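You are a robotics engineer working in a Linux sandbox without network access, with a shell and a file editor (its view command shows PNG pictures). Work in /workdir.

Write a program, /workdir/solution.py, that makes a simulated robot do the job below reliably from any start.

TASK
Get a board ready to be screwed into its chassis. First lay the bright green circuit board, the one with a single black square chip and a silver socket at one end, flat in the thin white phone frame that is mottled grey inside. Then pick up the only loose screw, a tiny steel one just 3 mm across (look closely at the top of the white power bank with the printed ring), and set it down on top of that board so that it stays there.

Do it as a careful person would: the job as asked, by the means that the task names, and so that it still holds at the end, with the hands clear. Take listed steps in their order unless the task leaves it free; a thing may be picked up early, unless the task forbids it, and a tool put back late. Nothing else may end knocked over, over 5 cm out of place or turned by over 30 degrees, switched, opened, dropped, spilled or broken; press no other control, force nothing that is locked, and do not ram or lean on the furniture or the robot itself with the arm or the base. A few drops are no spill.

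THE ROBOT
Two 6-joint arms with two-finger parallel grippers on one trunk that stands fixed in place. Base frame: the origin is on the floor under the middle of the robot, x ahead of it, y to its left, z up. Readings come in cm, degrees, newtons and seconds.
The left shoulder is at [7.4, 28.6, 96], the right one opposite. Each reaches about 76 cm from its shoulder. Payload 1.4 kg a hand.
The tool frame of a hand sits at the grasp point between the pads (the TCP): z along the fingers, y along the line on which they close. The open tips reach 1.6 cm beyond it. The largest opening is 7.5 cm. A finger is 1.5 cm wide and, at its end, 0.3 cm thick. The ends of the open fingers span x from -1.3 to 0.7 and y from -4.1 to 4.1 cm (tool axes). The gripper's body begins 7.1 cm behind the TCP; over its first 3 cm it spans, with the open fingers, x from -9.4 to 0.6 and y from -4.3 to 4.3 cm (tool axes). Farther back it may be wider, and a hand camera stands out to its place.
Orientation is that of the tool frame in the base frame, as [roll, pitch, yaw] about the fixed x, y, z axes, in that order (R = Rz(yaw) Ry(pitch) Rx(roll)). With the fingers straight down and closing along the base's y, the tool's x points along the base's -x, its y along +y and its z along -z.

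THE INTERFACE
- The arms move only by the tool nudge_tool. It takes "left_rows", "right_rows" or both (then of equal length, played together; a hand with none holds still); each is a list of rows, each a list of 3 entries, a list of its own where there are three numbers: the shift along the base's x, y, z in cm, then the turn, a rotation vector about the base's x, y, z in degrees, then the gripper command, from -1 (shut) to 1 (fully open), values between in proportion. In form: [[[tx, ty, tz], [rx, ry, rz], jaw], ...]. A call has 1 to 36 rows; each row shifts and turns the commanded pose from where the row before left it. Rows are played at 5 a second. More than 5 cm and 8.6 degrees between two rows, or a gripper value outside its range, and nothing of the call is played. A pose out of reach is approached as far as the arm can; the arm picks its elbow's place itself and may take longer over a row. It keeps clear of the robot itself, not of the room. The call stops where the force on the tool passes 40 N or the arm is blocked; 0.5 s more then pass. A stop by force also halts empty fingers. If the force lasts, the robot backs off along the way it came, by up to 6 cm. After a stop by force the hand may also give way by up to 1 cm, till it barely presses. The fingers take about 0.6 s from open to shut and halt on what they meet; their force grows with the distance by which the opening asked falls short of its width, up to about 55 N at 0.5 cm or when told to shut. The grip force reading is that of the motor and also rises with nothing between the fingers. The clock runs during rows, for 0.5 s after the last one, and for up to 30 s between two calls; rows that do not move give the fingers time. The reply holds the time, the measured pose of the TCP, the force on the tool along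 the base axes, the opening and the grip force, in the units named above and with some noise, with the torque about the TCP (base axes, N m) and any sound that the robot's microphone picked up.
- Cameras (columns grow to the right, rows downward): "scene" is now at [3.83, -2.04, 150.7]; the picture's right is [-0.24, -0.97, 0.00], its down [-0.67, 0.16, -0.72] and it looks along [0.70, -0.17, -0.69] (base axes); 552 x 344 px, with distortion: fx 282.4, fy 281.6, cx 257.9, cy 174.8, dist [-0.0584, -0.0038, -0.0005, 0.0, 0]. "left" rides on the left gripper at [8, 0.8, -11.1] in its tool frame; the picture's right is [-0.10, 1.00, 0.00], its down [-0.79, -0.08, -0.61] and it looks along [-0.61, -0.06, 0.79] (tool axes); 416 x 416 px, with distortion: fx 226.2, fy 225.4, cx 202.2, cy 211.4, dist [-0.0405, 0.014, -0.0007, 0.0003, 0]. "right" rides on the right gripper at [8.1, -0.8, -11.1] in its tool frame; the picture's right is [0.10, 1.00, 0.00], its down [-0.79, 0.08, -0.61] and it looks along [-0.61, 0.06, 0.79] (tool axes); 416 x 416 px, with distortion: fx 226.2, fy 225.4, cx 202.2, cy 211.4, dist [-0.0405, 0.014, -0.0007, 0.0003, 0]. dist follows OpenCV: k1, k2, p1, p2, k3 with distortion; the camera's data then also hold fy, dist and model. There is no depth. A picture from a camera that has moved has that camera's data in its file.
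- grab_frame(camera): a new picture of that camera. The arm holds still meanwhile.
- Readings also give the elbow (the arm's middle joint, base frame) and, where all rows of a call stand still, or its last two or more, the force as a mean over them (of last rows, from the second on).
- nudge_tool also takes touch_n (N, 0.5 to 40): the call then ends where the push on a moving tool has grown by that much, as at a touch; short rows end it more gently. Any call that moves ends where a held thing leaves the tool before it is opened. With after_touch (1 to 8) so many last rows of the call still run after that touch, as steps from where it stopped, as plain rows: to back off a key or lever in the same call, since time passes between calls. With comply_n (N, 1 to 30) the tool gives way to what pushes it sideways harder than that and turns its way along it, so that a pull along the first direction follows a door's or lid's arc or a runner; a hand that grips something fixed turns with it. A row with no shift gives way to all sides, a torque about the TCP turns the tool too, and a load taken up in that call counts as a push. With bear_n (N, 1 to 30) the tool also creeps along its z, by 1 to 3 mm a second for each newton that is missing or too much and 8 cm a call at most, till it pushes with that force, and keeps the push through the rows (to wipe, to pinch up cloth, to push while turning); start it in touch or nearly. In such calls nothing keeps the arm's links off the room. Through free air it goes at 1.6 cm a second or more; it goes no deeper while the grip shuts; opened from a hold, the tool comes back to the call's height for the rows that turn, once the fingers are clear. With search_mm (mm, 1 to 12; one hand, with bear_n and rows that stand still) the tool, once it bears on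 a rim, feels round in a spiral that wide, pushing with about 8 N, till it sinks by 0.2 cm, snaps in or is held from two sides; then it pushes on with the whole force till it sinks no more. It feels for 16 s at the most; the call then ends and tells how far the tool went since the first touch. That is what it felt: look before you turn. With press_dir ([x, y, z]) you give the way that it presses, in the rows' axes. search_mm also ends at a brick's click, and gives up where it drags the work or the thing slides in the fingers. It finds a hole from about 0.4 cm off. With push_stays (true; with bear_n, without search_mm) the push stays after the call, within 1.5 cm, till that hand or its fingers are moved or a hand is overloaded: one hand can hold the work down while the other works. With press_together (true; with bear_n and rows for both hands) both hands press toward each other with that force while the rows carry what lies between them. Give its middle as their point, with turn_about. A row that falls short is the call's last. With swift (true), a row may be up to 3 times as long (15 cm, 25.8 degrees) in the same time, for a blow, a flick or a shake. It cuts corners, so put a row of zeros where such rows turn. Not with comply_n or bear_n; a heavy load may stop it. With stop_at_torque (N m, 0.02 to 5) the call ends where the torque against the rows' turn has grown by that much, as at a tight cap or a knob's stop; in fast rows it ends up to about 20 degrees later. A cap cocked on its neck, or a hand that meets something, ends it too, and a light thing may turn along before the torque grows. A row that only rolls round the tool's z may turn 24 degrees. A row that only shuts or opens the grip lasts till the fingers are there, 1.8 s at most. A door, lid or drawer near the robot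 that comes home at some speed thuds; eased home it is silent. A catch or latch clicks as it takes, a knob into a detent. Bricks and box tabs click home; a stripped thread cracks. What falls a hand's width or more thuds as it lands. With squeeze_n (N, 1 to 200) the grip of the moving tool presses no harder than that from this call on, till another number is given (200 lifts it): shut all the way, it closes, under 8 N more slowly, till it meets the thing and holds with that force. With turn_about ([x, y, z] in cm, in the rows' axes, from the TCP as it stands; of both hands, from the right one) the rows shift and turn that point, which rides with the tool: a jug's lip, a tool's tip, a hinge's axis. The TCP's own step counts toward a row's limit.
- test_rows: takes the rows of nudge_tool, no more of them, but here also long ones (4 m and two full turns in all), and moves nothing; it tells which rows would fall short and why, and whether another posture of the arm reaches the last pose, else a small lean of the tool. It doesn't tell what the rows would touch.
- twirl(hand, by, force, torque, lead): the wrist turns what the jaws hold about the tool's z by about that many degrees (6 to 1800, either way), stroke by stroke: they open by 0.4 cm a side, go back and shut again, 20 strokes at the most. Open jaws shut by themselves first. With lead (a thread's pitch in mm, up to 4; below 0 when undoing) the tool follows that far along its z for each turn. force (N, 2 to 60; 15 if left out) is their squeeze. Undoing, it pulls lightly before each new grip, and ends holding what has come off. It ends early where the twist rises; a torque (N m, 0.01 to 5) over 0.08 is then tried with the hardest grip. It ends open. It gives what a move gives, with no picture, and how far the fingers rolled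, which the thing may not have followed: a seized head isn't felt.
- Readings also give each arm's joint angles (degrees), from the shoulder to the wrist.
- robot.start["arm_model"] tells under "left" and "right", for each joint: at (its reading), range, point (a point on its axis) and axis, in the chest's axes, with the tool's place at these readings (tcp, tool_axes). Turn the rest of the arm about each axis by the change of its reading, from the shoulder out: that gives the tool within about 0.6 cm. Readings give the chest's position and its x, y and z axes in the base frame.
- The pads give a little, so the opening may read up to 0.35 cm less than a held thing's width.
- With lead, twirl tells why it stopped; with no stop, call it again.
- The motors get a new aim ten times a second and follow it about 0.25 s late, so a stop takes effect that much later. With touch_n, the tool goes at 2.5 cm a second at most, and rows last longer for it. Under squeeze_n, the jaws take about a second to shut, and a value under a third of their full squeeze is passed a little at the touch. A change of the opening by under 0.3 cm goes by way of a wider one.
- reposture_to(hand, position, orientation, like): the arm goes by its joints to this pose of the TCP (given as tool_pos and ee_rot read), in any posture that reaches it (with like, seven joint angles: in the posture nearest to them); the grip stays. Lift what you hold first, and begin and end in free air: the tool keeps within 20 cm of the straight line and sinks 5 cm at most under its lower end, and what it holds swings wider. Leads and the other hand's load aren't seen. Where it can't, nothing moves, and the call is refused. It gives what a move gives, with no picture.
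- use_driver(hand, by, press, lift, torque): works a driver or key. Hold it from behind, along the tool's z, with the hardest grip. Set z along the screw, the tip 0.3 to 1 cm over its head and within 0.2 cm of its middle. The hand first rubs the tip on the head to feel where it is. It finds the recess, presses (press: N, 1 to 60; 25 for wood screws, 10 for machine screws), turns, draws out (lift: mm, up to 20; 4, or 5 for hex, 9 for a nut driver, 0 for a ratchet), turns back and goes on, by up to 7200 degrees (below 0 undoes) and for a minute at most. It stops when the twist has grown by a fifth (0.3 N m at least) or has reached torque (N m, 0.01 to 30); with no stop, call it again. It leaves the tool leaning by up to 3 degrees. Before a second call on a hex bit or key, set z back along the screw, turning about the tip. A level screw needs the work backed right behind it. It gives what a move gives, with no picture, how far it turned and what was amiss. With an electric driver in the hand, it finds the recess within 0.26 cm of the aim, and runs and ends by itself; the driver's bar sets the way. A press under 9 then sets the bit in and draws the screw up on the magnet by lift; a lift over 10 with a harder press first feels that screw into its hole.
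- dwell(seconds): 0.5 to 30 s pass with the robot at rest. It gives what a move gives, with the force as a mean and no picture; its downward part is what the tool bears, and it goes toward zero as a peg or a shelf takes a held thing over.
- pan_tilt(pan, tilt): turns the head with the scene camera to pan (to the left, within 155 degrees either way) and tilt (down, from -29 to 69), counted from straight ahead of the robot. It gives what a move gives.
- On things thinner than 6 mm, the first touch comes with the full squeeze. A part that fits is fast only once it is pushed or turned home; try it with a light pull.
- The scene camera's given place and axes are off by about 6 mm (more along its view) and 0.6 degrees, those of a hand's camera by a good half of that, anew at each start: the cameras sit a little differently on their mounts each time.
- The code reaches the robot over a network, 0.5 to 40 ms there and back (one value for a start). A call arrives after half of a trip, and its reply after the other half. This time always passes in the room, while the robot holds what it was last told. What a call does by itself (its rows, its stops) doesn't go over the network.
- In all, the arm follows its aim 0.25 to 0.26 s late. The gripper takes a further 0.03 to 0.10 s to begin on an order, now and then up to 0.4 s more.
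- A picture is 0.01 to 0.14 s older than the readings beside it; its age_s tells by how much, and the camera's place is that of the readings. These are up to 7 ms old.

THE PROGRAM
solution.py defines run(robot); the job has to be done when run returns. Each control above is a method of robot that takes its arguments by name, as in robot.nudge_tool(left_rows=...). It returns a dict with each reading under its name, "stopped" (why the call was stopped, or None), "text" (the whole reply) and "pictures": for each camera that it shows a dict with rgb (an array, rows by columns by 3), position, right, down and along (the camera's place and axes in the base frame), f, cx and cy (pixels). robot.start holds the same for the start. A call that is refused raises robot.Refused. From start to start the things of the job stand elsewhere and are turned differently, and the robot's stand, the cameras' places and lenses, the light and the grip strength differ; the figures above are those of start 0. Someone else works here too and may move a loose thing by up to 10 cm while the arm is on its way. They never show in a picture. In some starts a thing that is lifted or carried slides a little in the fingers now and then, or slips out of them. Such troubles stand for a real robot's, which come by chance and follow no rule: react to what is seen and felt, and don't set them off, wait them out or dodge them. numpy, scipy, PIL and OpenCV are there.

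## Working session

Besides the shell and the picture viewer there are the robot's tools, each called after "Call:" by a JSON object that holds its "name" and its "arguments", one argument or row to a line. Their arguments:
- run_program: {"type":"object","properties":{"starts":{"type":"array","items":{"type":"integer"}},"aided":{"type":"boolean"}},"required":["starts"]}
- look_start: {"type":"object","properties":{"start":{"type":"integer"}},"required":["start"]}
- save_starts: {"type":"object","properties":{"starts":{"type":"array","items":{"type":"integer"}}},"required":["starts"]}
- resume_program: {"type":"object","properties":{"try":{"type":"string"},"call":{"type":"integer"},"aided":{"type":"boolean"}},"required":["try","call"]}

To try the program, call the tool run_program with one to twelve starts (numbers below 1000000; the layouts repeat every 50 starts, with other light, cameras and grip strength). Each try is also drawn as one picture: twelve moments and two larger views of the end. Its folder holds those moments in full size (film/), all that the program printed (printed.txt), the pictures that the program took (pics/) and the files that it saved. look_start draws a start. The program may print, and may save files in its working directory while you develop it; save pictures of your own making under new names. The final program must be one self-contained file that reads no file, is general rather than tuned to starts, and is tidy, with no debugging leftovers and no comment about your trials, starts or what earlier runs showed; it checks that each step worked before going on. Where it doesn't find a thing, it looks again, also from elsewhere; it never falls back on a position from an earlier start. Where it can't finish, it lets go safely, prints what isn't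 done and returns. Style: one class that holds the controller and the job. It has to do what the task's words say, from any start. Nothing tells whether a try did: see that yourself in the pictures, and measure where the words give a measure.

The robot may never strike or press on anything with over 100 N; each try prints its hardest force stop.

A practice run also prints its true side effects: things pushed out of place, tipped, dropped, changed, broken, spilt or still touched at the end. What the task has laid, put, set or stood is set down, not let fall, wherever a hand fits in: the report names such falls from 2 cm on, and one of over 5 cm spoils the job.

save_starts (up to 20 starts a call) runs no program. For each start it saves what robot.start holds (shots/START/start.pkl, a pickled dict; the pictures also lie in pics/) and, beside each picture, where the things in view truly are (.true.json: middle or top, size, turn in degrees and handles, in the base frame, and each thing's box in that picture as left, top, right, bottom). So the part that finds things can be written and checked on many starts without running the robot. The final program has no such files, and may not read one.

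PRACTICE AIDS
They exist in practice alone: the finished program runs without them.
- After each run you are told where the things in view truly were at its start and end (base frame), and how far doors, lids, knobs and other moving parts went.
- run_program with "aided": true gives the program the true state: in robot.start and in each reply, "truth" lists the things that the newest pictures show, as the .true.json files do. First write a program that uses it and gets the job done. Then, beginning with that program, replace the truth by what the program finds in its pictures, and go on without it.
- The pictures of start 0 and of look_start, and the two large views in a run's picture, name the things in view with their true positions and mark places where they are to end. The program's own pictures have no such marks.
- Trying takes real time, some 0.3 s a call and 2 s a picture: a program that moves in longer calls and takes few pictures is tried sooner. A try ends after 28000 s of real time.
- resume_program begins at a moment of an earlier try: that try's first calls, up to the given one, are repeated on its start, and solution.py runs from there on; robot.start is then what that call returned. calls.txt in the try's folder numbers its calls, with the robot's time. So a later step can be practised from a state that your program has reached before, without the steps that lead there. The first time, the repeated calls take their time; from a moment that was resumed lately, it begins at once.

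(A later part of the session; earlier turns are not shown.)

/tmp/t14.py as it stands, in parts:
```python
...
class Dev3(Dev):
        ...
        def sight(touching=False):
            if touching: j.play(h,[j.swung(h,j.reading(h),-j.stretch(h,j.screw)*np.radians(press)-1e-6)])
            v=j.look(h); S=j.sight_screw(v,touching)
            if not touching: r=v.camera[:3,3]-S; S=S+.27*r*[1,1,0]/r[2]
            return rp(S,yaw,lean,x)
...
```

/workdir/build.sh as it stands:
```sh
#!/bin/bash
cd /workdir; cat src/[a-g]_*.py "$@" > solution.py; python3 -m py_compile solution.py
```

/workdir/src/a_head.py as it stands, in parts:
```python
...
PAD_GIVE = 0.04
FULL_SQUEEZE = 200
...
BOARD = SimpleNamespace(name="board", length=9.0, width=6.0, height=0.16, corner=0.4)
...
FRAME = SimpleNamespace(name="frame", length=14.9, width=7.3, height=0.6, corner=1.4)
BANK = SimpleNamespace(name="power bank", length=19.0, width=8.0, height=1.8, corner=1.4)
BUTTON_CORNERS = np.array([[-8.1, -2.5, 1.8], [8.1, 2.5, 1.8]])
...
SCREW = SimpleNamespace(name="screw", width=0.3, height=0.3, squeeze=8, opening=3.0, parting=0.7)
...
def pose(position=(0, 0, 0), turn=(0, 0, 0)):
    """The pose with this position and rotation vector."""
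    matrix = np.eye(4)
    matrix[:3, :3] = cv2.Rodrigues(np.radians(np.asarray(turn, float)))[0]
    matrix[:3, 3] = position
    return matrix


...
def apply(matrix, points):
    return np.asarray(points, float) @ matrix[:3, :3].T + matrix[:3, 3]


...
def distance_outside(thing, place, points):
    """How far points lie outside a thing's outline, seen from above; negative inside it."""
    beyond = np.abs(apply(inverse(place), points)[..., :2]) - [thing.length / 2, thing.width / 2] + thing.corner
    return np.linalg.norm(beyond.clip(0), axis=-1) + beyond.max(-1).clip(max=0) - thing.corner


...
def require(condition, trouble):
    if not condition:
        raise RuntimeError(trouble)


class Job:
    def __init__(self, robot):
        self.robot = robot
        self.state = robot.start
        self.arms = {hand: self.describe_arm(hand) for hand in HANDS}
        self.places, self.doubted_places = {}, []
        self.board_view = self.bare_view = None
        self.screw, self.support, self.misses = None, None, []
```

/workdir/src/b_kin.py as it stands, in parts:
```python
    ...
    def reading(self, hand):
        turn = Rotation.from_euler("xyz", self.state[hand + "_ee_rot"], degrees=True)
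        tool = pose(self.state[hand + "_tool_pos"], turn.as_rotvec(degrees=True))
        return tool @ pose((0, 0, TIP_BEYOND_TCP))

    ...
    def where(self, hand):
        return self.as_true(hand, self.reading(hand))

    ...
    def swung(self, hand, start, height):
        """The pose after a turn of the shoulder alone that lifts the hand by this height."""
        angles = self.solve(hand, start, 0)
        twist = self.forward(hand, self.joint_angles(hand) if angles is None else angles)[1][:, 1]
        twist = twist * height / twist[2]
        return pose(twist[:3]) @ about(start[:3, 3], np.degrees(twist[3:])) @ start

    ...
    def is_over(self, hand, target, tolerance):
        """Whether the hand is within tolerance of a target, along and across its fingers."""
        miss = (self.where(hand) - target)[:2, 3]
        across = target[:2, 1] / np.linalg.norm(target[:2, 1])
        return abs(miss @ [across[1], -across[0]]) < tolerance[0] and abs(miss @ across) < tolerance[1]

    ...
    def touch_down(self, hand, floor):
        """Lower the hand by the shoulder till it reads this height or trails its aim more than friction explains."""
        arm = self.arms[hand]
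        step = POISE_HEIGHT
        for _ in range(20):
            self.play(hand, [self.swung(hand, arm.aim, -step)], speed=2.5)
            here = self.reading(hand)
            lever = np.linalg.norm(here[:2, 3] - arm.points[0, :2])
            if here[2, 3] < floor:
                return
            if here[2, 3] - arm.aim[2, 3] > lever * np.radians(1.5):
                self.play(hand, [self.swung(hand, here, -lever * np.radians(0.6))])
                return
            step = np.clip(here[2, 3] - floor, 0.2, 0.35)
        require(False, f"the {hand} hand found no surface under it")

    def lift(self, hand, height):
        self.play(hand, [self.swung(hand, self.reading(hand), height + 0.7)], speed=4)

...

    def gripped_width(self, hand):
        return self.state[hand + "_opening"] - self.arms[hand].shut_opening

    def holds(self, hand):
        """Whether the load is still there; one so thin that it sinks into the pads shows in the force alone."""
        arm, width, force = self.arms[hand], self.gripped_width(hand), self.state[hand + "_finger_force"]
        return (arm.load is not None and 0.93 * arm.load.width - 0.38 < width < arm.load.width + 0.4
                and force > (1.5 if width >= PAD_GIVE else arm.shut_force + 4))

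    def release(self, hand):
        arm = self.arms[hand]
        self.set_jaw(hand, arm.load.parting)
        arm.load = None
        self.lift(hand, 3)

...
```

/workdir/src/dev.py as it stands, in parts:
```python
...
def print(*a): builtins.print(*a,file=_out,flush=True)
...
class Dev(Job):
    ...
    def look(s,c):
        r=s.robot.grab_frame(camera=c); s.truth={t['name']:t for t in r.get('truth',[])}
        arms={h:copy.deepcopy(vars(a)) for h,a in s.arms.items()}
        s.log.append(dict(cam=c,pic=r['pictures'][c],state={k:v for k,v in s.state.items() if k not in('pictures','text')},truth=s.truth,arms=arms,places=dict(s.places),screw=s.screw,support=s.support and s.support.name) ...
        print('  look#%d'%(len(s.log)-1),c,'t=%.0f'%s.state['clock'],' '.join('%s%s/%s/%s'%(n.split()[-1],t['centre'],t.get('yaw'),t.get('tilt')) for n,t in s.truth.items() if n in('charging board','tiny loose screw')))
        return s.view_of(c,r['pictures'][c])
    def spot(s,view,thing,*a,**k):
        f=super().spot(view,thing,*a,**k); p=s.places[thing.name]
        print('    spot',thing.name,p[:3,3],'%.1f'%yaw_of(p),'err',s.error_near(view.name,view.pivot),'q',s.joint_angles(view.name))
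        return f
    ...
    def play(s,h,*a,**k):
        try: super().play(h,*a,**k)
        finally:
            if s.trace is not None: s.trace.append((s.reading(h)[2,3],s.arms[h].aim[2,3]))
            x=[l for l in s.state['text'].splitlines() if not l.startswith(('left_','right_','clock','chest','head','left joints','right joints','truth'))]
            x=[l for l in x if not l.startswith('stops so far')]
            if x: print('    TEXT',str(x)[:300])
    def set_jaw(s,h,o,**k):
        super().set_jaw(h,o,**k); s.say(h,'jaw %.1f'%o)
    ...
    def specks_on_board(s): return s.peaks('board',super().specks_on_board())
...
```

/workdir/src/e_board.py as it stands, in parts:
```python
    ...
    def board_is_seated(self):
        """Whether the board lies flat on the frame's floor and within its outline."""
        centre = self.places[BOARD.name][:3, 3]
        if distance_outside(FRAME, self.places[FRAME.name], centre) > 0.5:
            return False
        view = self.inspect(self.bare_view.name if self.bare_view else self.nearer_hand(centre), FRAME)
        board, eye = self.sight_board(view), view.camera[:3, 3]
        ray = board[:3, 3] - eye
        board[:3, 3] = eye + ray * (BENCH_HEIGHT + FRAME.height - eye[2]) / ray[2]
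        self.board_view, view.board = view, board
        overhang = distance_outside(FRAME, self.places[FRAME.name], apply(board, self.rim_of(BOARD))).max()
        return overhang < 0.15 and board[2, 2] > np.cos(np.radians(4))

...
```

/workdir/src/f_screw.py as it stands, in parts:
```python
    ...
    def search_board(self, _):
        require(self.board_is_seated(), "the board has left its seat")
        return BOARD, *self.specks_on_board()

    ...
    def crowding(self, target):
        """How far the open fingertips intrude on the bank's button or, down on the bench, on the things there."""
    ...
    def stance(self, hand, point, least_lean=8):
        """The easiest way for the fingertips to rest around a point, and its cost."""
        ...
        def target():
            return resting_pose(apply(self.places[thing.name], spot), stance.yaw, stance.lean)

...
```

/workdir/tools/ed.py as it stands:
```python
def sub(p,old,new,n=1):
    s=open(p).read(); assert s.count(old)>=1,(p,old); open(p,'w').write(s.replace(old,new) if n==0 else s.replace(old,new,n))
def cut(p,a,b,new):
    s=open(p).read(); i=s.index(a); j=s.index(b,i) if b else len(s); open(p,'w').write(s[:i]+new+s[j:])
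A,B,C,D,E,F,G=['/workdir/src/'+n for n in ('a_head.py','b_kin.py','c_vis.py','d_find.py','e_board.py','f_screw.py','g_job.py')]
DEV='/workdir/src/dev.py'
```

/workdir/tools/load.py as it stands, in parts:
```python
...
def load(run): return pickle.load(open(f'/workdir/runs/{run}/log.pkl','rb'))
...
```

```bash
cd /workdir; cat src/f_screw.py src/g_job.py
```

```text
    # ------------------------------------------------------------------ seeing the screw

    def chart(self, view, place, length, width):
        """A picture redrawn as seen from straight above, on a level patch around a pose."""
        x, y = np.meshgrid(np.arange(-length / 2, length / 2, CELL), np.arange(-width / 2, width / 2, CELL))
        points = apply(place, np.stack([x, y, 0 * x], -1))
        pixels = self.project(view, points).astype(np.float32)
        rgb = cv2.remap(view.rgb, pixels, None, cv2.INTER_CUBIC).clip(0)
        red, green, blue = np.log(rgb + 20).transpose(2, 0, 1)
        return SimpleNamespace(points=points, rgb=rgb, red=red, green=green, blue=blue,
                               known=self.sample(view.free, pixels) > 0.99)

    @staticmethod
    def marks(image, known, fine=0.09, coarse=0.4):
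        """What stands out from its surroundings at about the screw's size."""
        sharp, soft = (blur(image * known, sigma) / (blur(known, sigma) + 1e-6) for sigma in (fine, coarse))
        return (sharp - soft) * known

    @staticmethod
    def middle_of_peak(points, score):
        near = np.linalg.norm(points - points[np.unravel_index(score.argmax(), score.shape)], axis=-1) < 0.5
        return np.average(points[near], axis=0, weights=(score[near] - 0.4 * score.max()).clip(0))

    def specks_on_bank(self, view):
        """How like the screw each spot is: darker than the case but warmer than its print, or a flaw in the display."""
        bank = self.places[BANK.name]
        chart = self.chart(view, raised(bank, BANK.height + SCREW.height / 2), BANK.length + 1, BANK.width + 1)
        known = chart.known & (distance_outside(BANK, bank, chart.points) < 0)
        for corner in apply(bank, BUTTON_CORNERS):
            known &= np.linalg.norm(chart.points - corner, axis=-1) > 1.1
        require(known.mean() > 0.1, "the power bank is out of view")
        shade = blur(chart.green * known, 0.1)
        black = known & (blur(chart.green, 0.15) < np.median(shade[known]) - 1.3)
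        dim = chart.green * known < grow(shade, 0.75) - 0.45
        white = ~grow(~known | black | (blur(dim, 0.4) > 0.35), 0.25)
        warm, dark = self.marks(chart.red - chart.blue, white), -self.marks(chart.green, white)
        score = warm - dark * (warm * dark).sum() / (dark * dark).sum()
        score = score / (1.48 * np.median(np.abs(score[white]))) * np.clip(dark / 0.15, 0, 1)
        score = score - 0.6 * around(score, 0.75).clip(0)
        level = np.where(grow(~known, 0.3), 1, chart.rgb.mean(-1) / np.median(chart.rgb[white]))
        flaw = np.abs(blur(level - median_filter(level, (round(0.85 / CELL), 1)), 0.08))
        strip = cv2.erode(black.astype(np.uint8), np.ones((round(1.5 / CELL), round(0.4 / CELL))))
        display = (cv2.dilate(strip, np.ones((round(2.1 / CELL), round(1.6 / CELL)))) > 0) & ~grow(~known, 0.65)
        return chart.points, np.where(display, 70 * flaw, score)

    def specks_on_bench(self, view, centre, radius):
        """How like the screw each spot is: paler than the plain brown wood all round it."""
        chart = self.chart(view, pose((*centre[:2], BENCH_HEIGHT + SCREW.height / 4)), 2 * radius, 2 * radius)
        clear, rays = ~grow(~chart.known, 0.5), view.camera[:3, 3] - chart.points
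        for thing, share in itertools.product((BANK, FRAME), (0, 0.5, 1)):
            crossings = chart.points + rays * share * thing.height / rays[..., 2:]
            clear &= distance_outside(thing, self.places[thing.name], crossings) > 0.3
        require(clear.mean() > 0.1, "the bench is out of view")
        warm, pale = blur(chart.red - chart.blue, 0.15), blur(chart.blue, 0.08)
        foreign = (np.abs(warm / np.median(warm[clear]) - 1) > 0.5) & clear
        plain = clear & (around(foreign, 0.75) == 0) & (blur(foreign, 1.0) < 0.1)
        plain &= np.abs(chart.points - centre)[..., :2].max(-1) < radius - 0.7
        return chart.points, 50 * (pale - around(pale, 0.6)) * plain

    def specks_on_board(self):
        """How like the screw each spot of the board is: paler than before the screw was touched."""
        images, known = [], True
        for view in (self.bare_view, self.board_view):
            chart = self.chart(view, raised(view.board, BOARD.height), BOARD.length, BOARD.width)
            known &= chart.known & (distance_outside(BOARD, view.board, chart.points) < -0.25)
            images.append(chart.red - chart.green / 2)
        before, after = (self.marks(image, known, 0.11, 0.6) for image in images)
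        warp = np.eye(2, 3, dtype=np.float32)
        with suppress(cv2.error):
            warp = cv2.findTransformECC(after, before, warp, cv2.MOTION_AFFINE)[1]
        before = cv2.warpAffine(before, warp, before.shape[::-1], flags=cv2.INTER_LINEAR | cv2.WARP_INVERSE_MAP)
        return chart.points, 40 * (after - 1.3 * grow(before, 0.1).clip(0)) * ~grow(~known, 0.1)

    def orient(self, view, *things):
        """Correct a view by those of these things that it shows well enough."""
        for thing in things:
            with suppress(RuntimeError):
                self.spot(view, thing, radius=0)
        return view

    def search_bank(self, along):
        bank = self.places[BANK.name]
        hand, facing = self.nearer_hand(bank[:3, 3]), wrap(yaw_of(bank) - 90, 180)
        self.inspect(hand, BANK, facing, 18)
        ahead = apply(pose(self.places[BANK.name][:3, 3], (0, 0, facing)), (5, along, BANK.height + 3))
        self.travel(hand, resting_pose(ahead, facing + 2 * along, 34))
        return BANK, *self.specks_on_bank(self.orient(self.look(hand), BANK))

    def search_board(self, _):
        require(self.board_is_seated(), "the board has left its seat")
        return BOARD, *self.specks_on_board()

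    def search_bench(self, point):
        hand = self.nearer_hand(point)
        self.park(other_hand(hand))
        self.travel(hand, self.viewpoint(hand, point))
        return None, *self.specks_on_bench(self.orient(self.look(hand), BANK, FRAME), point, 7.5)

    def find_screw(self):
        """Search outward from where the screw was last, till a speck leaves no doubt; else take the likeliest."""
        def gap(thing, point):
            return distance_outside(thing, self.places[thing.name], point)

        last = self.screw if self.bare_view else self.places[BANK.name][:3, 3]
        searches = [(gap(BANK, last) + abs(along) / 10, self.search_bank, along) for along in (0, -5, 5)]
        if self.bare_view:
            searches.append((gap(FRAME, last), self.search_board, None))
        for step in itertools.product(range(-33, 34, 11), repeat=2):
            point = np.r_[last[:2] + step, BENCH_HEIGHT]
            if min(np.hypot(*step), gap(BANK, point) + 5, gap(FRAME, point) + 5) < 16:
                searches.append((np.hypot(*step) + 1, self.search_bench, point))
        best, found = 6, None
        for _, search, where in sorted(searches, key=lambda entry: entry[0]):
            with suppress(RuntimeError):
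                support, points, score = search(where)
                for miss in self.misses:
                    score = score * np.where(np.linalg.norm((points - miss)[..., :2], axis=-1) < 0.7, 0.8, 1)
                if score.max() > best:
                    best, found = score.max(), (self.middle_of_peak(points, score), support)
            if best > 9:
                break
        require(found, "the screw is nowhere to be seen")
        point, self.support = found
        self.screw = np.r_[point[:2], BENCH_HEIGHT + (self.support.height if self.support else 0)]

    def sight_screw(self, view, touching):
        """Find the screw again close to its last place.

        Fingers that touch the surface tell its true height; where their shadow hides the screw, its last place holds.
        """
        if self.support:
            points, score = self.specks_on_bank(self.orient(view, BANK))
        else:
            points, score = self.specks_on_bench(self.orient(view, BANK, FRAME), self.screw, 5)
        distance = np.linalg.norm((points - self.screw)[..., :2], axis=-1)
        score = score * (0.5 + 0.5 * np.exp(-distance ** 2 / 0.8)) * (distance < (1.5 if touching else 3.5))
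        require(touching or score.max() > 4, "the screw is no longer where it was")
        if score.max() > (6 if touching else 4):
            self.screw = np.r_[self.middle_of_peak(points, score)[:2], self.screw[2]]
        ray = (view.camera[:3, 3] - self.screw) * [1, 1, 0] / (view.camera[2, 3] - self.screw[2])
        return self.screw + touching * ray * (apply(view.hand, TIP_CORNERS)[:, 2].min() - self.screw[2])

    # ------------------------------------------------------------------ moving the screw

    def crowding(self, target):
        """How far the open fingertips intrude on the bank's button or, down on the bench, on the things there."""
        tips = apply(target, list(itertools.product((-0.5, 0.7), np.linspace(-0.6, 0.6, 7) * SCREW.opening, [0])))
        gaps = [np.linalg.norm((tips - corner)[:, :2], axis=1) - 0.8
                for corner in apply(self.places[BANK.name], BUTTON_CORNERS)]
        gaps += [distance_outside(thing, self.places[thing.name], tips) for thing in (BANK, FRAME)
                 if distance_outside(thing, self.places[thing.name], target[:3, 3]) > 0]
        return max(0, 0.4 - np.min(gaps))

    def stance(self, hand, point, least_lean=8):
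        """The easiest way for the fingertips to rest around a point, and its cost."""
        best = SimpleNamespace(cost=np.inf, lean=np.inf)
        if not self.reaches(hand, resting_pose(point, self.bearing(hand, point), STEEPEST_LEAN), 3):
            return best
        for cost, turn, lean in sorted((0.3 * lean + abs(turn) / 10, turn, lean) for turn in range(-90, 91, 15)
                                       for lean in range(max(8, least_lean), STEEPEST_LEAN, 2)):
            yaw = self.bearing(hand, point) + turn
            target = resting_pose(point, yaw, lean)
            cost += 40 * self.crowding(target)
            if cost < best.cost:
                cost += self.strain(hand, target, 3)
                if cost < best.cost:
                    best = SimpleNamespace(cost=cost, yaw=yaw, lean=lean)
        return best

    def relay_spot(self):
        """A free spot on the bench beyond the bank's end, in the bank's axes, that both hands reach with ease."""
        def awkwardness(spot):
            point = apply(self.places[BANK.name], spot)
            gap = min(distance_outside(thing, self.places[thing.name], point) for thing in (BANK, FRAME))
            return max(self.stretch(hand, point) for hand in HANDS) + 10 * max(0, 4 - gap)

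        return min(itertools.product(range(-22, 23, 2), range(-6, 7, 2), [0]), key=awkwardness)

    def plan_screw(self):
        """The hand that takes the screw and where it puts it: on the board, or on the bench for the other hand.

        Fingers that lean far tend to flick the screw away, so a hand that would have to lets the other bring it.
        """
        leans = {hand: self.stance(hand, self.screw).lean for hand in HANDS}
        plans = []
        for hand, (spot, cost) in itertools.product(HANDS, SCREW_SPOTS.items()):
            put = self.stance(hand, apply(self.places[BOARD.name], (*spot, BOARD.height)))
            plans.append((cost + put.cost + 12 * (leans[hand] > 20), hand, (*spot, BOARD.height), put.lean))
        cost, hand, spot, lean = min(plans)
        require(cost < np.inf, "the board is out of reach")
        if leans[hand] > max(20, leans[other_hand(hand)] + 8):
            return other_hand(hand), BANK, self.relay_spot(), 0
        return hand, BOARD, spot, lean

    def pick_screw(self, hand, least_lean):
        """Close in by sight till the fingertips rest close on either side of the screw, and lift it."""
        def sight(touching=False):
            if touching:  # Fingers that still pressed on the surface would creep along it as they shut.
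                self.play(hand, [self.reading(hand)])
            return resting_pose(self.sight_screw(self.look(hand), touching), stance.yaw, stance.lean)

        self.park(other_hand(hand))
        if self.support:
            self.inspect(hand, self.support)
        stance = self.stance(hand, self.screw, least_lean)
        require(stance.cost < np.inf, "the screw is out of reach")
        self.misses.append(self.screw)
        self.set_jaw(hand, SCREW.opening)
        target = self.approach(hand, resting_pose(self.screw, stance.yaw, stance.lean), (3,), sight)
        require(self.crowding(target) < 0.8, "the fingers have no room around the screw")
        for _ in range(3):
            target = self.land(hand, target, (0.14, 0.14), 0.8, lambda: sight(True))
            self.set_jaw(hand, 0.9)
            if self.is_over(hand, target, (0.18, 0.18)):
                self.grasp(hand, SCREW)
                self.misses.pop()
                return stance.lean
            self.lift(hand, POISE_HEIGHT)
            self.set_jaw(hand, SCREW.opening)
        require(False, "the fingers keep creeping away from the screw")

    def put_screw(self, hand, thing, spot, least_lean):
        """Carry the screw low over the bench, set the fingertips down on a spot in a thing's axes and let go."""
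        def target():
            return resting_pose(apply(self.places[thing.name], spot), stance.yaw, stance.lean)

        def sight():
            with suppress(RuntimeError):
                self.spot(self.look(hand), FRAME if thing is BOARD else thing)
            require(self.holds(hand), "the screw has slipped from the fingers")
            return target()

        stance = self.stance(hand, apply(self.places[thing.name], spot), least_lean)
        require(stance.cost < np.inf, "the place for the screw is out of reach")
        self.land(hand, self.approach(hand, target(), (2.5,), sight), (1.0, 1.0), 0.8)
        self.release(hand)

    def move_screw(self):
        hand, thing, spot, lean = self.plan_screw()
        if thing is BOARD and hand != self.board_view.name:
            self.inspect(hand, FRAME)
        self.bare_view = self.bare_view or self.board_view
        lean = self.pick_screw(hand, max(16, lean - 28))
        try:
            self.put_screw(hand, thing, spot, lean - 10)
        finally:
            if not self.holds(hand):
                self.screw, self.support = self.where(hand)[:3, 3], None

    def set_screw(self):
        for _ in range(3):
            self.find_screw()
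            if self.support is BOARD:
                return
            self.move_screw()
        require(False, "the screw keeps ending up elsewhere")

    # ------------------------------------------------------------------ the job

    def get_ready(self):
        """Learn how each camera sits and what each gripper reads when it is shut on nothing."""
        for hand, arm in self.arms.items():
            self.calibrate_mount(hand, self.robot.start["pictures"][hand])
            self.set_jaw(hand, 0, squeeze_n=FULL_SQUEEZE)
            arm.shut_opening, arm.shut_force = self.state[hand + "_opening"], self.state[hand + "_finger_force"]
            self.set_jaw(hand, WIDEST_OPENING)

    def let_go(self):
        """Put whatever a hand still holds back where it was taken from, and lift the hands off the work."""
        for hand, arm in self.arms.items():
            self.rise(hand)
            if self.holds(hand):
                self.travel(hand, self.above(hand, arm.taken_at, 3))
                self.land(hand, arm.taken_at, (1.5, 1.5), 0.1)
                self.release(hand)
            arm.load = None

    def withdraw(self):
        self.let_go()
        for hand in HANDS:
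            self.park(hand)

    def attempt(self, steps, tries):
        """Carry out steps in order, starting afresh whenever a check fails; tells how many are done."""
        for _ in range(tries):
            done = 0
            try:
                self.let_go()
                for step in steps:
                    step()
                    done += 1
                break
            except (RuntimeError, self.robot.Refused) as trouble:
                print(f"Starting afresh: {trouble}.")
        return done

    def run(self):
        self.attempt([self.get_ready], 3)
        done = self.attempt([self.lay_board, self.set_screw], 20)
        for part in ("the board isn't laid in the frame", "the screw isn't set on the board")[done:]:
            print(f"Not done: {part}.")
        self.attempt([self.withdraw], 3)
```

```bash
cd /workdir; cat src/dev.py; echo ------; cat /tmp/t5.py; echo ------; cat /tmp/c14.py; echo -----; cat /tmp/t14.py; echo ------; cat tools/res.py; cat tools/fin.py; cat tools/puts.py
```

```text
import pickle,builtins,copy,traceback,time
_out=open('out.txt','w')
def print(*a): builtins.print(*a,file=_out,flush=True)
np.set_printoptions(precision=2,suppress=True,linewidth=200)
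class Dev(Job):
    log=[]; truth={}
    def say(s,h,tag=''):
        L=s.state; a=s.arms[h]; r=s.reading(h); w=s.where(h)
        print('   ',tag,h[0],'true',w[:3,3],'lag',(r-a.aim)[:3,3],np.round(turn_of(r@inverse(a.aim)),1),'F',L.get(h+'_mean force',L[h+'_ft_force']),'op',L[h+'_opening'],L[h+'_finger_force'],L['stopped'] or '',L['clock'])
    def look(s,c):
        r=s.robot.grab_frame(camera=c); s.truth={t['name']:t for t in r.get('truth',[])}
        arms={h:copy.deepcopy(vars(a)) for h,a in s.arms.items()}
        s.log.append(dict(cam=c,pic=r['pictures'][c],state={k:v for k,v in s.state.items() if k not in('pictures','text')},truth=s.truth,arms=arms,places=dict(s.places),screw=s.screw,support=s.support and s.support.name))
        print('  look#%d'%(len(s.log)-1),c,'t=%.0f'%s.state['clock'],' '.join('%s%s/%s/%s'%(n.split()[-1],t['centre'],t.get('yaw'),t.get('tilt')) for n,t in s.truth.items() if n in('charging board','tiny loose screw')))
        return s.view_of(c,r['pictures'][c])
    def spot(s,view,thing,*a,**k):
        f=super().spot(view,thing,*a,**k); p=s.places[thing.name]
        print('    spot',thing.name,p[:3,3],'%.1f'%yaw_of(p),'err',s.error_near(view.name,view.pivot),'q',s.joint_angles(view.name))
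        return f
    def survey(s,*a):
        super().survey(*a); print('survey',{k:(v[:3,3],round(yaw_of(v))) for k,v in s.places.items()})
    def plan_board(s,*a):
        t=time.process_time(); p=super().plan_board(*a); g=p[1].pose; print('plan',p[0],'w',p[1].width,g[:3,3],'face %.0f lean %.0f'%(np.degrees(np.arctan2(-g[0,1],g[1,1])),np.degrees(np.arccos(-g[2,2]))),'%.1fs'%(time.process_time()-t)); return p
    def easiest_seat(s,h,g,m,*a):
        r=super().easiest_seat(h,g,m,*a)
        if not a: print('    seat',r,'grip',g[:3,3],turn_of(g@pose(turn=(0,180,0))))
        return r
    def land(s,h,T,*a,**k):
        a=list(a)
        if len(a)>2:
            sg=a[2]
            def sg2():
                nonlocal T
                T=sg(); print('    sighted miss',apply(inverse(T),s.where(h)[:3,3])); return T
            a[2]=sg2
        r=super().land(h,T,*a,**k); w=s.where(h); s.say(h,'landed miss %s %s'%((w-T)[:3,3],np.round(turn_of(w@inverse(T)),1))); return r
    def touch_down(s,h,floor):
        s.say(h,'poised'); s.trace=[]; 
        try: super().touch_down(h,floor)
        finally: print('    trace z-floor/aim-floor',' '.join('%.2f/%.2f'%(z-floor,a-floor) for z,a in s.trace)); s.trace=None
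        s.say(h,'down')
    trace=None
    def board_is_seated(s):
        r=super().board_is_seated(); m=inverse(s.places['frame'])@s.places['board']; print('    seated',r,m[:3,3],yaw_of(m)); return r
    def play(s,h,*a,**k):
        try: super().play(h,*a,**k)
        finally:
            if s.trace is not None: s.trace.append((s.reading(h)[2,3],s.arms[h].aim[2,3]))
            x=[l for l in s.state['text'].splitlines() if not l.startswith(('left_','right_','clock','chest','head','left joints','right joints','truth'))]
            x=[l for l in x if not l.startswith('stops so far')]
            if x: print('    TEXT',str(x)[:300])
    def set_jaw(s,h,o,**k):
        super().set_jaw(h,o,**k); s.say(h,'jaw %.1f'%o)
    def plan_screw(s):
        t=time.process_time(); p=super().plan_screw(); print('PLAN',p[0],p[1].name,p[2:],'%.1fs'%(time.process_time()-t)); return p
    def find_screw(s):
        super().find_screw(); print('FOUND',s.screw,s.support and s.support.name)
    def peaks(s,tag,r):
        P,S=r; S=S.copy(); o=[]
        for k in range(3):
            i=np.unravel_index(S.argmax(),S.shape); o.append('%.1f@%s'%(S[i],np.round(P[i][:2],1))); S[np.linalg.norm(P-P[i],axis=-1)<.8]=0
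        print('    specks',tag,*o); return r
    def specks_on_bank(s,*a): return s.peaks('bank',super().specks_on_bank(*a))
    def specks_on_bench(s,*a): return s.peaks('wood',super().specks_on_bench(*a))
    def specks_on_board(s): return s.peaks('board',super().specks_on_board())
    def pick_screw(s,h,l):
        r=super().pick_screw(h,l); s.say(h,'PICKED lean %d'%r); return r
    def dump(s): pickle.dump(s.log,open('log.pkl','wb'))
def guarded(robot,body,cls=None):
    j=(cls or Dev)(robot)
    try: body(j)
    except Exception: print(traceback.format_exc())
    finally: j.dump()
------
def body(j):
    j.run()
    try:
        P=j.screw if j.screw is not None else j.places['board'][:3,3]; h=j.nearer_hand(P); P=np.r_[P[:2],76.8]
        st=j.stance(h,P); j.travel(h,j.above(h,resting_pose(P,st.yaw,st.lean),1.8)); print('FINAL'); j.look(h); j.park(h)
    except Exception as e: print('no final look',e)
def run(robot): guarded(robot,body)
------
CFG=[(4,.2,.25,8),(8,.27,.25,8),(4,.2,.25,3),(8,.27,.25,3),(4,0,.25,8)]; N=15; DL=[16,28,36,42]
-----
def rp(point,yaw,lean,x):
    hand = hand_pose(point, yaw, lean) @ pose((-x, 0, 0))
    return raised(hand, point[2] - apply(hand, TIP_CORNERS)[:, 2].min())
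class Dev3(Dev):
    tilt=None; tpos=None
    def look(s,c):
        v=super().look(c); t=s.truth.get('tiny loose screw')
        if t: s.tilt=t['tilt']; s.tpos=np.array(t['centre'])
        return v
    def spot(s,view,thing,radius=13.):
        return super().spot(view,thing,radius=0 if s.bare_view else radius)
def check(j,h):
    j.tilt=j.tpos=None; j.set_jaw(h,3)
    for k in range(2):
        y=j.bearing(h,j.screw); P=apply(pose(j.screw,(0,0,y)),(5.5+.3*k,0,0)); P[2]=78.9
        for lean in range(16,46,4):
            T=resting_pose(P,y,lean)
            if j.reaches(h,T): break
        j.travel(h,T); j.look(h)
        if j.tilt is not None: return
def place(j,w):
    j.support=BANK if distance_outside(BANK,j.places['power bank'],w)<0 else None; j.screw=np.r_[w[:2],77.8 if j.support else 76]
def body(j):
    j.get_ready(); j.survey(); rng=np.random.default_rng(int(j.places['board'][0,3]*100)); print('EMPTY',[(a.shut_opening,a.shut_force) for a in j.arms.values()])
    h='left'; a=j.arms[h]; bad=0; j.find_screw(); j.bare_view=SimpleNamespace(name=h); j.park('right')
    G=lambda:'%.2f/%.0f'%(j.state[h+'_opening'],j.state[h+'_finger_force'])
    def M(T):
        m=(j.where(h)-T)[:2,3]; u=T[:2,1]/np.linalg.norm(T[:2,1]); return np.array([m@[u[1],-u[0]],m@u])
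    off=int(rng.integers(len(CFG)))
    for n in range(N):
      lean,x,press,sq=CFG[(n+off)%len(CFG)]; R=['CYCLE','bank' if j.support else 'wood','was',j.tilt,'cfg',lean,x,press,sq]
      try:
        yaw=j.bearing(h,j.screw)
        def sight(touching=False):
            if touching: j.play(h,[j.swung(h,j.reading(h),-j.stretch(h,j.screw)*np.radians(press)-1e-6)])
            v=j.look(h); S=j.sight_screw(v,touching)
            if not touching: r=v.camera[:3,3]-S; S=S+.27*r*[1,1,0]/r[2]
            return rp(S,yaw,lean,x)
        j.set_jaw(h,3); T=j.approach(h,rp(j.screw,yaw,lean,x),(3,),sight)
        for k in range(3):
            T=j.land(h,T,(.15,.15),.8,lambda:sight(True)); j.set_jaw(h,.9)
            if j.is_over(h,T,(.2,.2)): break
            j.lift(h,1.2); j.set_jaw(h,3)
        else: require(False,'creep')
        m0=M(T); z0=j.reading(h); S=j.screw.copy(); R+=['#%d'%len(j.log),'x %.2f y %.2f'%(x+m0[0],m0[1])]
        try: j.set_jaw(h,0,squeeze_n=sq)
        except RuntimeError as e: R.append('STOP')
        R+=['d %.2f %.2f %.2f'%(*(M(T)-m0),(j.reading(h)-z0)[2,3]),G()]
        if 'thud' in j.state['text']: R.append('THUD')
        a.load=SCREW; w=j.where(h)[:3,3]; b=j.places['power bank']; sg=np.sign(yaw_of(b))
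        P=apply(b,(rng.uniform(-1,3)*sg,rng.uniform(-1,1),1.8) if not j.support else (rng.uniform(-3,0)*sg,sg*8.5,0))
        l2=min(lean+int(rng.choice(DL)),46)
        while not j.reaches(h,resting_pose(P,j.bearing(h,P),l2),6) and l2>10: l2-=2
        try:
            j.rise(h); j.look(h); R.append('up '+G())
            T=resting_pose(P,j.bearing(h,P),l2); j.travel(h,raised(T,2.5+1.2*(P[2]<77))); j.land(h,T,(1.5,1.5),1.2); R.append('put %d '%l2+G())
        except RuntimeError as e: R.append('SLIP' if 'left the' in str(e) else 'ERR '+str(e))
        w2=j.where(h)[:3,3]; a.load=SCREW; j.release(h); place(j,w2); j.rise(h,80); check(j,h)
        if j.tpos is not None and np.linalg.norm((j.tpos-w2)[:2])>2: place(j,j.tpos)
        try: j.travel(h,resting_pose(j.screw+[0,0,3.5],j.bearing(h,j.screw),10)); j.sight_screw(j.look(h),False)
        except RuntimeError:
            try:
                j.screw=S; place(j,S); j.find_screw(); j.park('right'); check(j,h)
            except RuntimeError: print(*R,'LOST'); break
        print(*R,'from %.1f to %.1f'%(np.linalg.norm((j.screw-S)[:2]),np.linalg.norm((j.screw-w2)[:2])),'tilt',j.tilt)
      except RuntimeError as e:
        print(*R,'TROUBLE',e); bad+=1
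        if bad>3: break
        a.load=None; j.rise(h); j.find_screw(); j.park('right'); check(j,h)
    j.withdraw()
def run(robot): guarded(robot,body,Dev3)
------
import sys,glob,re,pickle,numpy as np
# res.py runprefix [v]: board pose in the frame, screw in the board's axes (last logged truth), and the main events
for d in sorted(glob.glob(f'/workdir/runs/{sys.argv[1]}_*'),key=lambda d:int(d.split('start')[1])):
    try: L=pickle.load(open(d+'/log.pkl','rb'))
    except Exception: print(d,'no log'); continue
    T={}; when=None
    for i,e in enumerate(L):
        T.update(e['truth'])
        if 'tiny loose screw' in e['truth']: when=i
    def loc(a,b):
        y=np.radians(b['yaw']); v=np.array(a['centre'])-b['centre']; return (v[0]*np.cos(y)+v[1]*np.sin(y),v[1]*np.cos(y)-v[0]*np.sin(y),v[2])
    s=''
    if 'charging board' in T:
        b,f=T['charging board'],T['white phone frame']
        s='board %.1f %.1f %.1f'%loc(b,f)+' yaw %.0f'%((b['yaw']-f['yaw']+90)%180-90)
        if when is not None: s+=' | screw %.1f %.1f %.1f'%loc(T['tiny loose screw'],b)+' tilt %s at look %d/%d'%(T['tiny loose screw']['tilt'],when,len(L)-1)
    print(d.split('/')[-1],s,'t=%.0f'%L[-1]['state']['clock'])
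    o=open(d+'/out.txt').read().splitlines(); ev=[]
    for l in o:
        if re.match(r'^(Starting|Not done|\w*Error|Traceback)',l): ev.append(l.replace('Starting afresh','!')[:90])
        elif len(sys.argv)>2 and l.startswith(('PLAN','FOUND')): ev.append(l)
        elif len(sys.argv)>2 and 'PICKED' in l: ev.append(re.sub(r' true.* op',' op',l).strip())
    print('    '+' | '.join(ev)[:1500]) if ev else 0
import sys; sys.path.insert(0,'/workdir/tools')
from load import *
# fin.py run: the last close look of each try, charted on the frame
ims=[]
for d in sorted(glob.glob(f'/workdir/runs/{sys.argv[1]}_*'),key=lambda d:int(d.split('start')[1])):
    r=d.split('/')[-1]; L=load(r); j,v=revive(L[-1])
    if v.name=='scene': continue
    j.orient(v,FRAME); c=j.chart(v,raised(j.places['frame'],.8),16,8.5)
    im=cv2.resize(255*(c.rgb/np.percentile(c.rgb,99.5)).clip(0,1)**.8,None,fx=1.15,fy=1.15,interpolation=cv2.INTER_CUBIC)
    cv2.putText(im,r[4:],(3,14),0,.5,(255,255,0),1); ims.append(im)
grid(ims,4)
import sys,glob,re,numpy as np
# puts.py runs..: per screw move: pick grip, put landings, board drag, tilt of the screw before and after
for run in sys.argv[1:]:
  for d in sorted(glob.glob(f'/workdir/runs/{run}_*'),key=lambda d:int(d.split('start')[1])):
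    o=open(d+'/out.txt').read().splitlines(); idx=[i for i,l in enumerate(o) if l.startswith('PLAN')]+[len(o)]
    def B(ls): return [np.array(eval(m[1])) for m in (re.search(r' board(\[.*?\])',l) for l in ls) if m]
    def S(ls): return [int(m[1]) for m in (re.search(r' screw\[.*?\]/.*?/(\d+)',l) for l in ls) if m]
    for a,b in zip(idx,idx[1:]):
        p=[i for i in range(a,b) if 'PICKED' in o[i]]
        if not p or ' board (' not in o[a]: continue
        p=p[0]; r=[i for i in range(p,b) if 'jaw 0.7' in o[i]]
        if not r: continue
        r=r[0]; b0,b1=B(o[:r])[-1],(B(o[r:b]) or [None])[0]
        print(d[14:],o[a].split()[1][0],'lean',o[p].split()[2],'->',o[a].split(')')[1][2:],'grip',*o[p].split(' op ')[1].split()[:2],'landings',sum(' down ' in l for l in o[p:r]),'drag',None if b1 is None else np.round(b1-b0,1)[:2],'tilt',S(o[:p])[-1:],S(o[r:b])[:1])
```

```bash
cd /workdir; diff src_old5/f_screw.py src/f_screw.py; diff src_old5/b_kin.py src/b_kin.py; diff src_old5/g_job.py src/g_job.py; diff src_old5/a_head.py src/a_head.py
```

```text
19a20,24
>     @staticmethod
>     def middle_of_peak(points, score):
>         near = np.linalg.norm(points - points[np.unravel_index(score.argmax(), score.shape)], axis=-1) < 0.5
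>         return np.average(points[near], axis=0, weights=(score[near] - 0.4 * score.max()).clip(0))
> 
115c120
<                     best, found = score.max(), (points[np.unravel_index(score.argmax(), score.shape)], support)
---
>                     best, found = score.max(), (self.middle_of_peak(points, score), support)
122,123c127,131
<     def nearest_speck(self, view, radius):
<         """The likeliest speck within this radius of the screw's last place, and its score."""
---
>     def sight_screw(self, view, touching):
>         """Find the screw again close to its last place.
> 
>         Fingers that touch the surface tell its true height; where their shadow hides the screw, its last place holds.
>         """
129,140c137,142
<         score = score * (0.5 + 0.5 * np.exp(-distance ** 2 / 0.8)) * (distance < radius)
<         return points[np.unravel_index(score.argmax(), score.shape)], score.max()
< 
<     def sight_screw(self, view, touching):
<         """Find the screw again close to its last place; fingers that touch tell the surface's true height."""
<         found, score = self.nearest_speck(view, 3.5)
<         require(score > 4, "the screw is no longer where it was")
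<         self.screw = np.r_[found[:2], self.screw[2]]
<         if touching:
<             ray = view.camera[:3, 3] - found
<             found = found + ray * (apply(view.hand, TIP_CORNERS)[:, 2].min() - self.screw[2]) / ray[2]
<         return np.r_[found[:2], self.screw[2]]
---
>         score = score * (0.5 + 0.5 * np.exp(-distance ** 2 / 0.8)) * (distance < (1.5 if touching else 3.5))
>         require(touching or score.max() > 4, "the screw is no longer where it was")
>         if score.max() > (6 if touching else 4):
>             self.screw = np.r_[self.middle_of_peak(points, score)[:2], self.screw[2]]
>         ray = (view.camera[:3, 3] - self.screw) * [1, 1, 0] / (view.camera[2, 3] - self.screw[2])
>         return self.screw + touching * ray * (apply(view.hand, TIP_CORNERS)[:, 2].min() - self.screw[2])
195c197
<         """Close in by sight till the fingertips rest on either side of the screw, and lift it."""
---
>         """Close in by sight till the fingertips rest close on either side of the screw, and lift it."""
196a199,200
>             if touching:  # Fingers that still pressed on the surface would creep along it as they shut.
>                 self.play(hand, [self.reading(hand)])
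208,215c212,221
<         self.land(hand, target, (0.2, 0.5), 0.8, lambda: sight(True))
<         self.set_jaw(hand, 0.9)
<         self.grasp(hand, SCREW)
<         if self.gripped_width(hand) < SCREW.width / 2 and self.nearest_speck(self.look(hand), 1.5)[1] > 7:
<             self.release(hand)
<             require(False, "the screw stayed behind")
<         self.misses.pop()
<         return stance.lean
---
>         for _ in range(3):
>             target = self.land(hand, target, (0.14, 0.14), 0.8, lambda: sight(True))
>             self.set_jaw(hand, 0.9)
>             if self.is_over(hand, target, (0.18, 0.18)):
>                 self.grasp(hand, SCREW)
>                 self.misses.pop()
>                 return stance.lean
>             self.lift(hand, POISE_HEIGHT)
>             self.set_jaw(hand, SCREW.opening)
>         require(False, "the fingers keep creeping away from the screw")
224a231
>             require(self.holds(hand), "the screw has slipped from the fingers")
229c236
<         self.land(hand, self.approach(hand, target(), (2.5,), sight), (0.6, 0.6), 0.8)
---
>         self.land(hand, self.approach(hand, target(), (2.5,), sight), (1.0, 1.0), 0.8)
237c244
<         lean = self.pick_screw(hand, lean - 28)
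---
>         lean = self.pick_screw(hand, max(16, lean - 28))
15c15
<             mount_shift=np.zeros(3), errors=[], load=None, taken_at=None, shut_reading=0.0)
---
>             mount_shift=np.zeros(3), errors=[], load=None, taken_at=None, shut_opening=0.0, shut_force=0.0)
171a172,177
>     def is_over(self, hand, target, tolerance):
>         """Whether the hand is within tolerance of a target, along and across its fingers."""
>         miss = (self.where(hand) - target)[:2, 3]
>         across = target[:2, 1] / np.linalg.norm(target[:2, 1])
>         return abs(miss @ [across[1], -across[0]]) < tolerance[0] and abs(miss @ across) < tolerance[1]
> 
173c179
<         """Bring the hand down on a surface, again till it rests within tolerance along and across its fingers."""
---
>         """Bring the hand down on a surface, again till it rests on the target, which sight() may put right."""
175c181
<         for _ in range(5):
---
>         for _ in range(6):
177c183
<             self.poise(hand, aim, min(tolerance) / 2)
---
>             self.poise(hand, aim, max(min(tolerance) / 2, 0.1))
179d184
<             drift += 0.7 * ((self.reading(hand) - aim)[:3, 3] * [1, 1, 0] - drift)
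181,184c186,188
<             miss = (self.where(hand) - target)[:2, 3]
<             across = target[:2, 1] / np.linalg.norm(target[:2, 1])
<             if abs(miss @ [across[1], -across[0]]) < tolerance[0] and abs(miss @ across) < tolerance[1]:
<                 return
---
>             if self.is_over(hand, target, tolerance):
>                 return target
>             drift += 0.7 * ((self.reading(hand) - aim)[:3, 3] * [1, 1, 0] - drift)
231a236,237
>             if self.gripped_width(hand) < PAD_GIVE:
>                 self.set_jaw(hand, 0, squeeze_n=FULL_SQUEEZE)
239c245
<         return self.state[hand + "_opening"] - self.arms[hand].shut_reading
---
>         return self.state[hand + "_opening"] - self.arms[hand].shut_opening
242,244c248,251
<         load = self.arms[hand].load
<         return (load is not None and self.state[hand + "_finger_force"] > 1.5
<                 and 0.93 * load.width - 0.38 < self.gripped_width(hand) < load.width + 0.4)
---
>         """Whether the load is still there; one so thin that it sinks into the pads shows in the force alone."""
>         arm, width, force = self.arms[hand], self.gripped_width(hand), self.state[hand + "_finger_force"]
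>         return (arm.load is not None and 0.93 * arm.load.width - 0.38 < width < arm.load.width + 0.4
>                 and force > (1.5 if width >= PAD_GIVE else arm.shut_force + 4))
6c6
<         for hand in HANDS:
---
>         for hand, arm in self.arms.items():
8,9c8,9
<             self.set_jaw(hand, 0, squeeze_n=SCREW.squeeze)
<             self.arms[hand].shut_reading = self.state[hand + "_opening"]
---
>             self.set_jaw(hand, 0, squeeze_n=FULL_SQUEEZE)
>             arm.shut_opening, arm.shut_force = self.state[hand + "_opening"], self.state[hand + "_finger_force"]
21a22,23
> PAD_GIVE = 0.04
> FULL_SQUEEZE = 200
90c92
<     hand = hand_pose(point, yaw, lean) @ pose((-0.15 - lean / 130, 0, 0))
---
>     hand = hand_pose(point, yaw, lean) @ pose((-0.11 - lean / 130, 0, 0))
```

```bash
cd /workdir; cat > /tmp/fm.py <<'E'
import sys,glob,re,numpy as np
for run in sys.argv[1:]:
    M=[];Z=[]
    for d in sorted(glob.glob(f'/workdir/runs/{run}_*')):
        o=open(d+'/out.txt').read().splitlines(); first=False
        for i,l in enumerate(o):
            if 'jaw 3.0' in l: first=True
            if first and 'sighted miss' in l:
                M.append([float(x) for x in l.split('[')[1].split(']')[0].split()]); first=False
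    M=np.array(M); print(run,len(M),'median',np.median(M,0).round(2),'mad',(1.48*np.median(np.abs(M-np.median(M,0)),0)).round(2))
E
python3 /tmp/fm.py 031 033 039 040 041
```

```text
031 14 median [-0.38  0.16 -0.16] mad [0.11 0.06 0.1 ]
033 25 median [-0.42  0.13 -0.14] mad [0.16 0.12 0.16]
039 8 median [-0.51  0.02 -0.18] mad [0.2  0.19 0.16]
040 38 median [-0.56  0.08 -0.11] mad [0.2  0.15 0.11]
041 42 median [-0.28 -0.   -0.32] mad [0.33 0.13 0.21]
```

```bash
cd /workdir; cp -r src src_old6; cat > /tmp/e1.py <<'E'
exec(open('tools/ed.py').read())
sub(A,"FULL_SQUEEZE = 200\n","")
sub(A,"pose((-0.11 - lean / 130, 0, 0))","pose((-0.17 - lean / 130, 0, 0))")
sub(A,"        self.screw, self.support, self.misses = None, None, []\n","        self.screw, self.support, self.misses = None, None, []\n        self.troubles = []\n")
sub(B,"load=None, taken_at=None, shut_opening=0.0, shut_force=0.0)","load=None, taken_at=None, touched_at=0.0,\n            shut_opening=0.0, shut_force=0.0)")
cut(B,"            if here[2, 3] < floor:","    def lift(",'''            arm.touched_at = here[2, 3]
            if here[2, 3] < floor:
                return
            if here[2, 3] - arm.aim[2, 3] > lever * np.radians(1.5):
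                self.play(hand, [self.swung(hand, here, -lever * np.radians(0.6))])
                self.stay_down(hand)
                return
            step = np.clip(here[2, 3] - floor, 0.2, 0.35)
        require(False, f"the {hand} hand found no surface under it")

    def stay_down(self, hand):
        """Bring the hand back on the surface if it has come off it since the touch."""
        arm = self.arms[hand]
        for _ in range(4):
            if self.reading(hand)[2, 3] > arm.touched_at + 0.1:
                self.play(hand, [self.swung(hand, arm.aim, -0.25)], speed=2.5)

''')
sub(B,'''            if self.gripped_width(hand) < PAD_GIVE:
                self.set_jaw(hand, 0, squeeze_n=FULL_SQUEEZE)
''','')
cut(B,"    def gripped_width(","    def release(",'''    def holds(self, hand):
        """Whether the load is still there; one so thin that it sinks into the pads shows in the force alone."""
        arm = self.arms[hand]
        width, force = self.state[hand + "_opening"] - arm.shut_opening, self.state[hand + "_finger_force"]
        if arm.load is None or force < 1.5 or (width < PAD_GIVE and abs(force - arm.shut_force) < 2):
            return False
        return 0.93 * arm.load.width - 0.38 < width < arm.load.width + 0.4

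''')
sub(G,"squeeze_n=FULL_SQUEEZE","squeeze_n=SCREW.squeeze")
sub(F,"axis=-1) > 1.1\n","axis=-1) > 0.65\n")
cut(F,"    def crowding(","    def stance(",'''    def crowding(self, target):
        """How far the open fingers intrude on the bank's button or, down on the bench, on the things there."""
        edges = apply(target, [(x - slope * rise, y * SCREW.opening, -rise) for x, slope in ((-0.5, 0.75), (0.7, 0))
                               for y in np.linspace(-0.65, 0.65, 7) for rise in range(4)])
        gaps = [np.maximum(np.linalg.norm((edges - corner)[:, :2], axis=1) - 0.8, edges[:, 2] - corner[2] - 0.1)
                for corner in apply(self.places[BANK.name], BUTTON_CORNERS)]
        for thing in (BANK, FRAME):
            place = self.places[thing.name]
            if distance_outside(thing, place, target[:3, 3]) > 0:
                gaps.append(np.maximum(distance_outside(thing, place, edges), edges[:, 2] - place[2, 3] - thing.height))
        return max(0, 0.4 - np.min(gaps))

''')
sub(F,'''            if touching:  # Fingers that still pressed on the surface would creep along it as they shut.
                self.play(hand, [self.reading(hand)])
''','')
sub(F,'''(0.14, 0.14), 0.8, lambda: sight(True))
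            self.set_jaw(hand, 0.9)
            if self.is_over(hand, target, (0.18, 0.18)):''','''(0.18, 0.2), 1.6, lambda: sight(True))
            self.set_jaw(hand, 0.9)
            self.stay_down(hand)
            if self.is_over(hand, target, (0.22, 0.25)):''')
sub(F,'''            with suppress(RuntimeError):
                self.spot(self.look(hand), FRAME if thing is BOARD else thing)
''','''            with suppress(RuntimeError):
                self.spot(self.look(hand), *((FRAME,) if thing is BOARD else (thing, 0)))
''')
sub(F,'''(1.0, 1.0), 0.8)
        self.release(hand)''','''(1.0, 1.0), 1.6)
        self.screw, self.support = self.where(hand)[:3, 3], None
        self.release(hand)''')
sub(F,"max(16, lean - 28)","lean - 36")
sub(F,'''        finally:
            if not self.holds(hand):
                self.screw, self.support = self.where(hand)[:3, 3], None
''','''        except RuntimeError:
            if not self.holds(hand):
                self.screw, self.support = self.where(hand)[:3, 3], None
            raise
''')
sub(F,'''        return BOARD, *self.specks_on_board()
''','''        points, score = self.specks_on_board()
        return BOARD, points, score + 3.5 * (np.linalg.norm((points - self.screw)[..., :2], axis=-1) < 1)
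''')
sub(F,"    def search_board(self, _):\n",'''    def search_board(self, _):
        """The board's print can hide much of the screw, so a faint speck counts where the screw was let go."""
''')
sub(E,"        return overhang < 0.15 and","        allowed = 0.5 if self.bare_view or len(self.troubles) > 3 else 0.15\n        return overhang < allowed and")
sub(G,'''                print(f"Starting afresh: {trouble}.")
''','''                print(f"Trouble: {trouble}.")
                self.troubles.append(str(trouble))
                if self.troubles.count(str(trouble)) > 5:
                    break
''')
E
python3 /tmp/e1.py; sed -i "s/\^(Starting|/^(Starting|Trouble|/; s/l.replace('Starting afresh','!')/l.replace('Starting afresh','!').replace('Trouble','!')/" tools/res.py; grep -n gripped_width src/*.py; ./build.sh src/dev.py /tmp/t5.py; awk 'length>120' src/[a-g]_*.py
```

```text
(no output)
```

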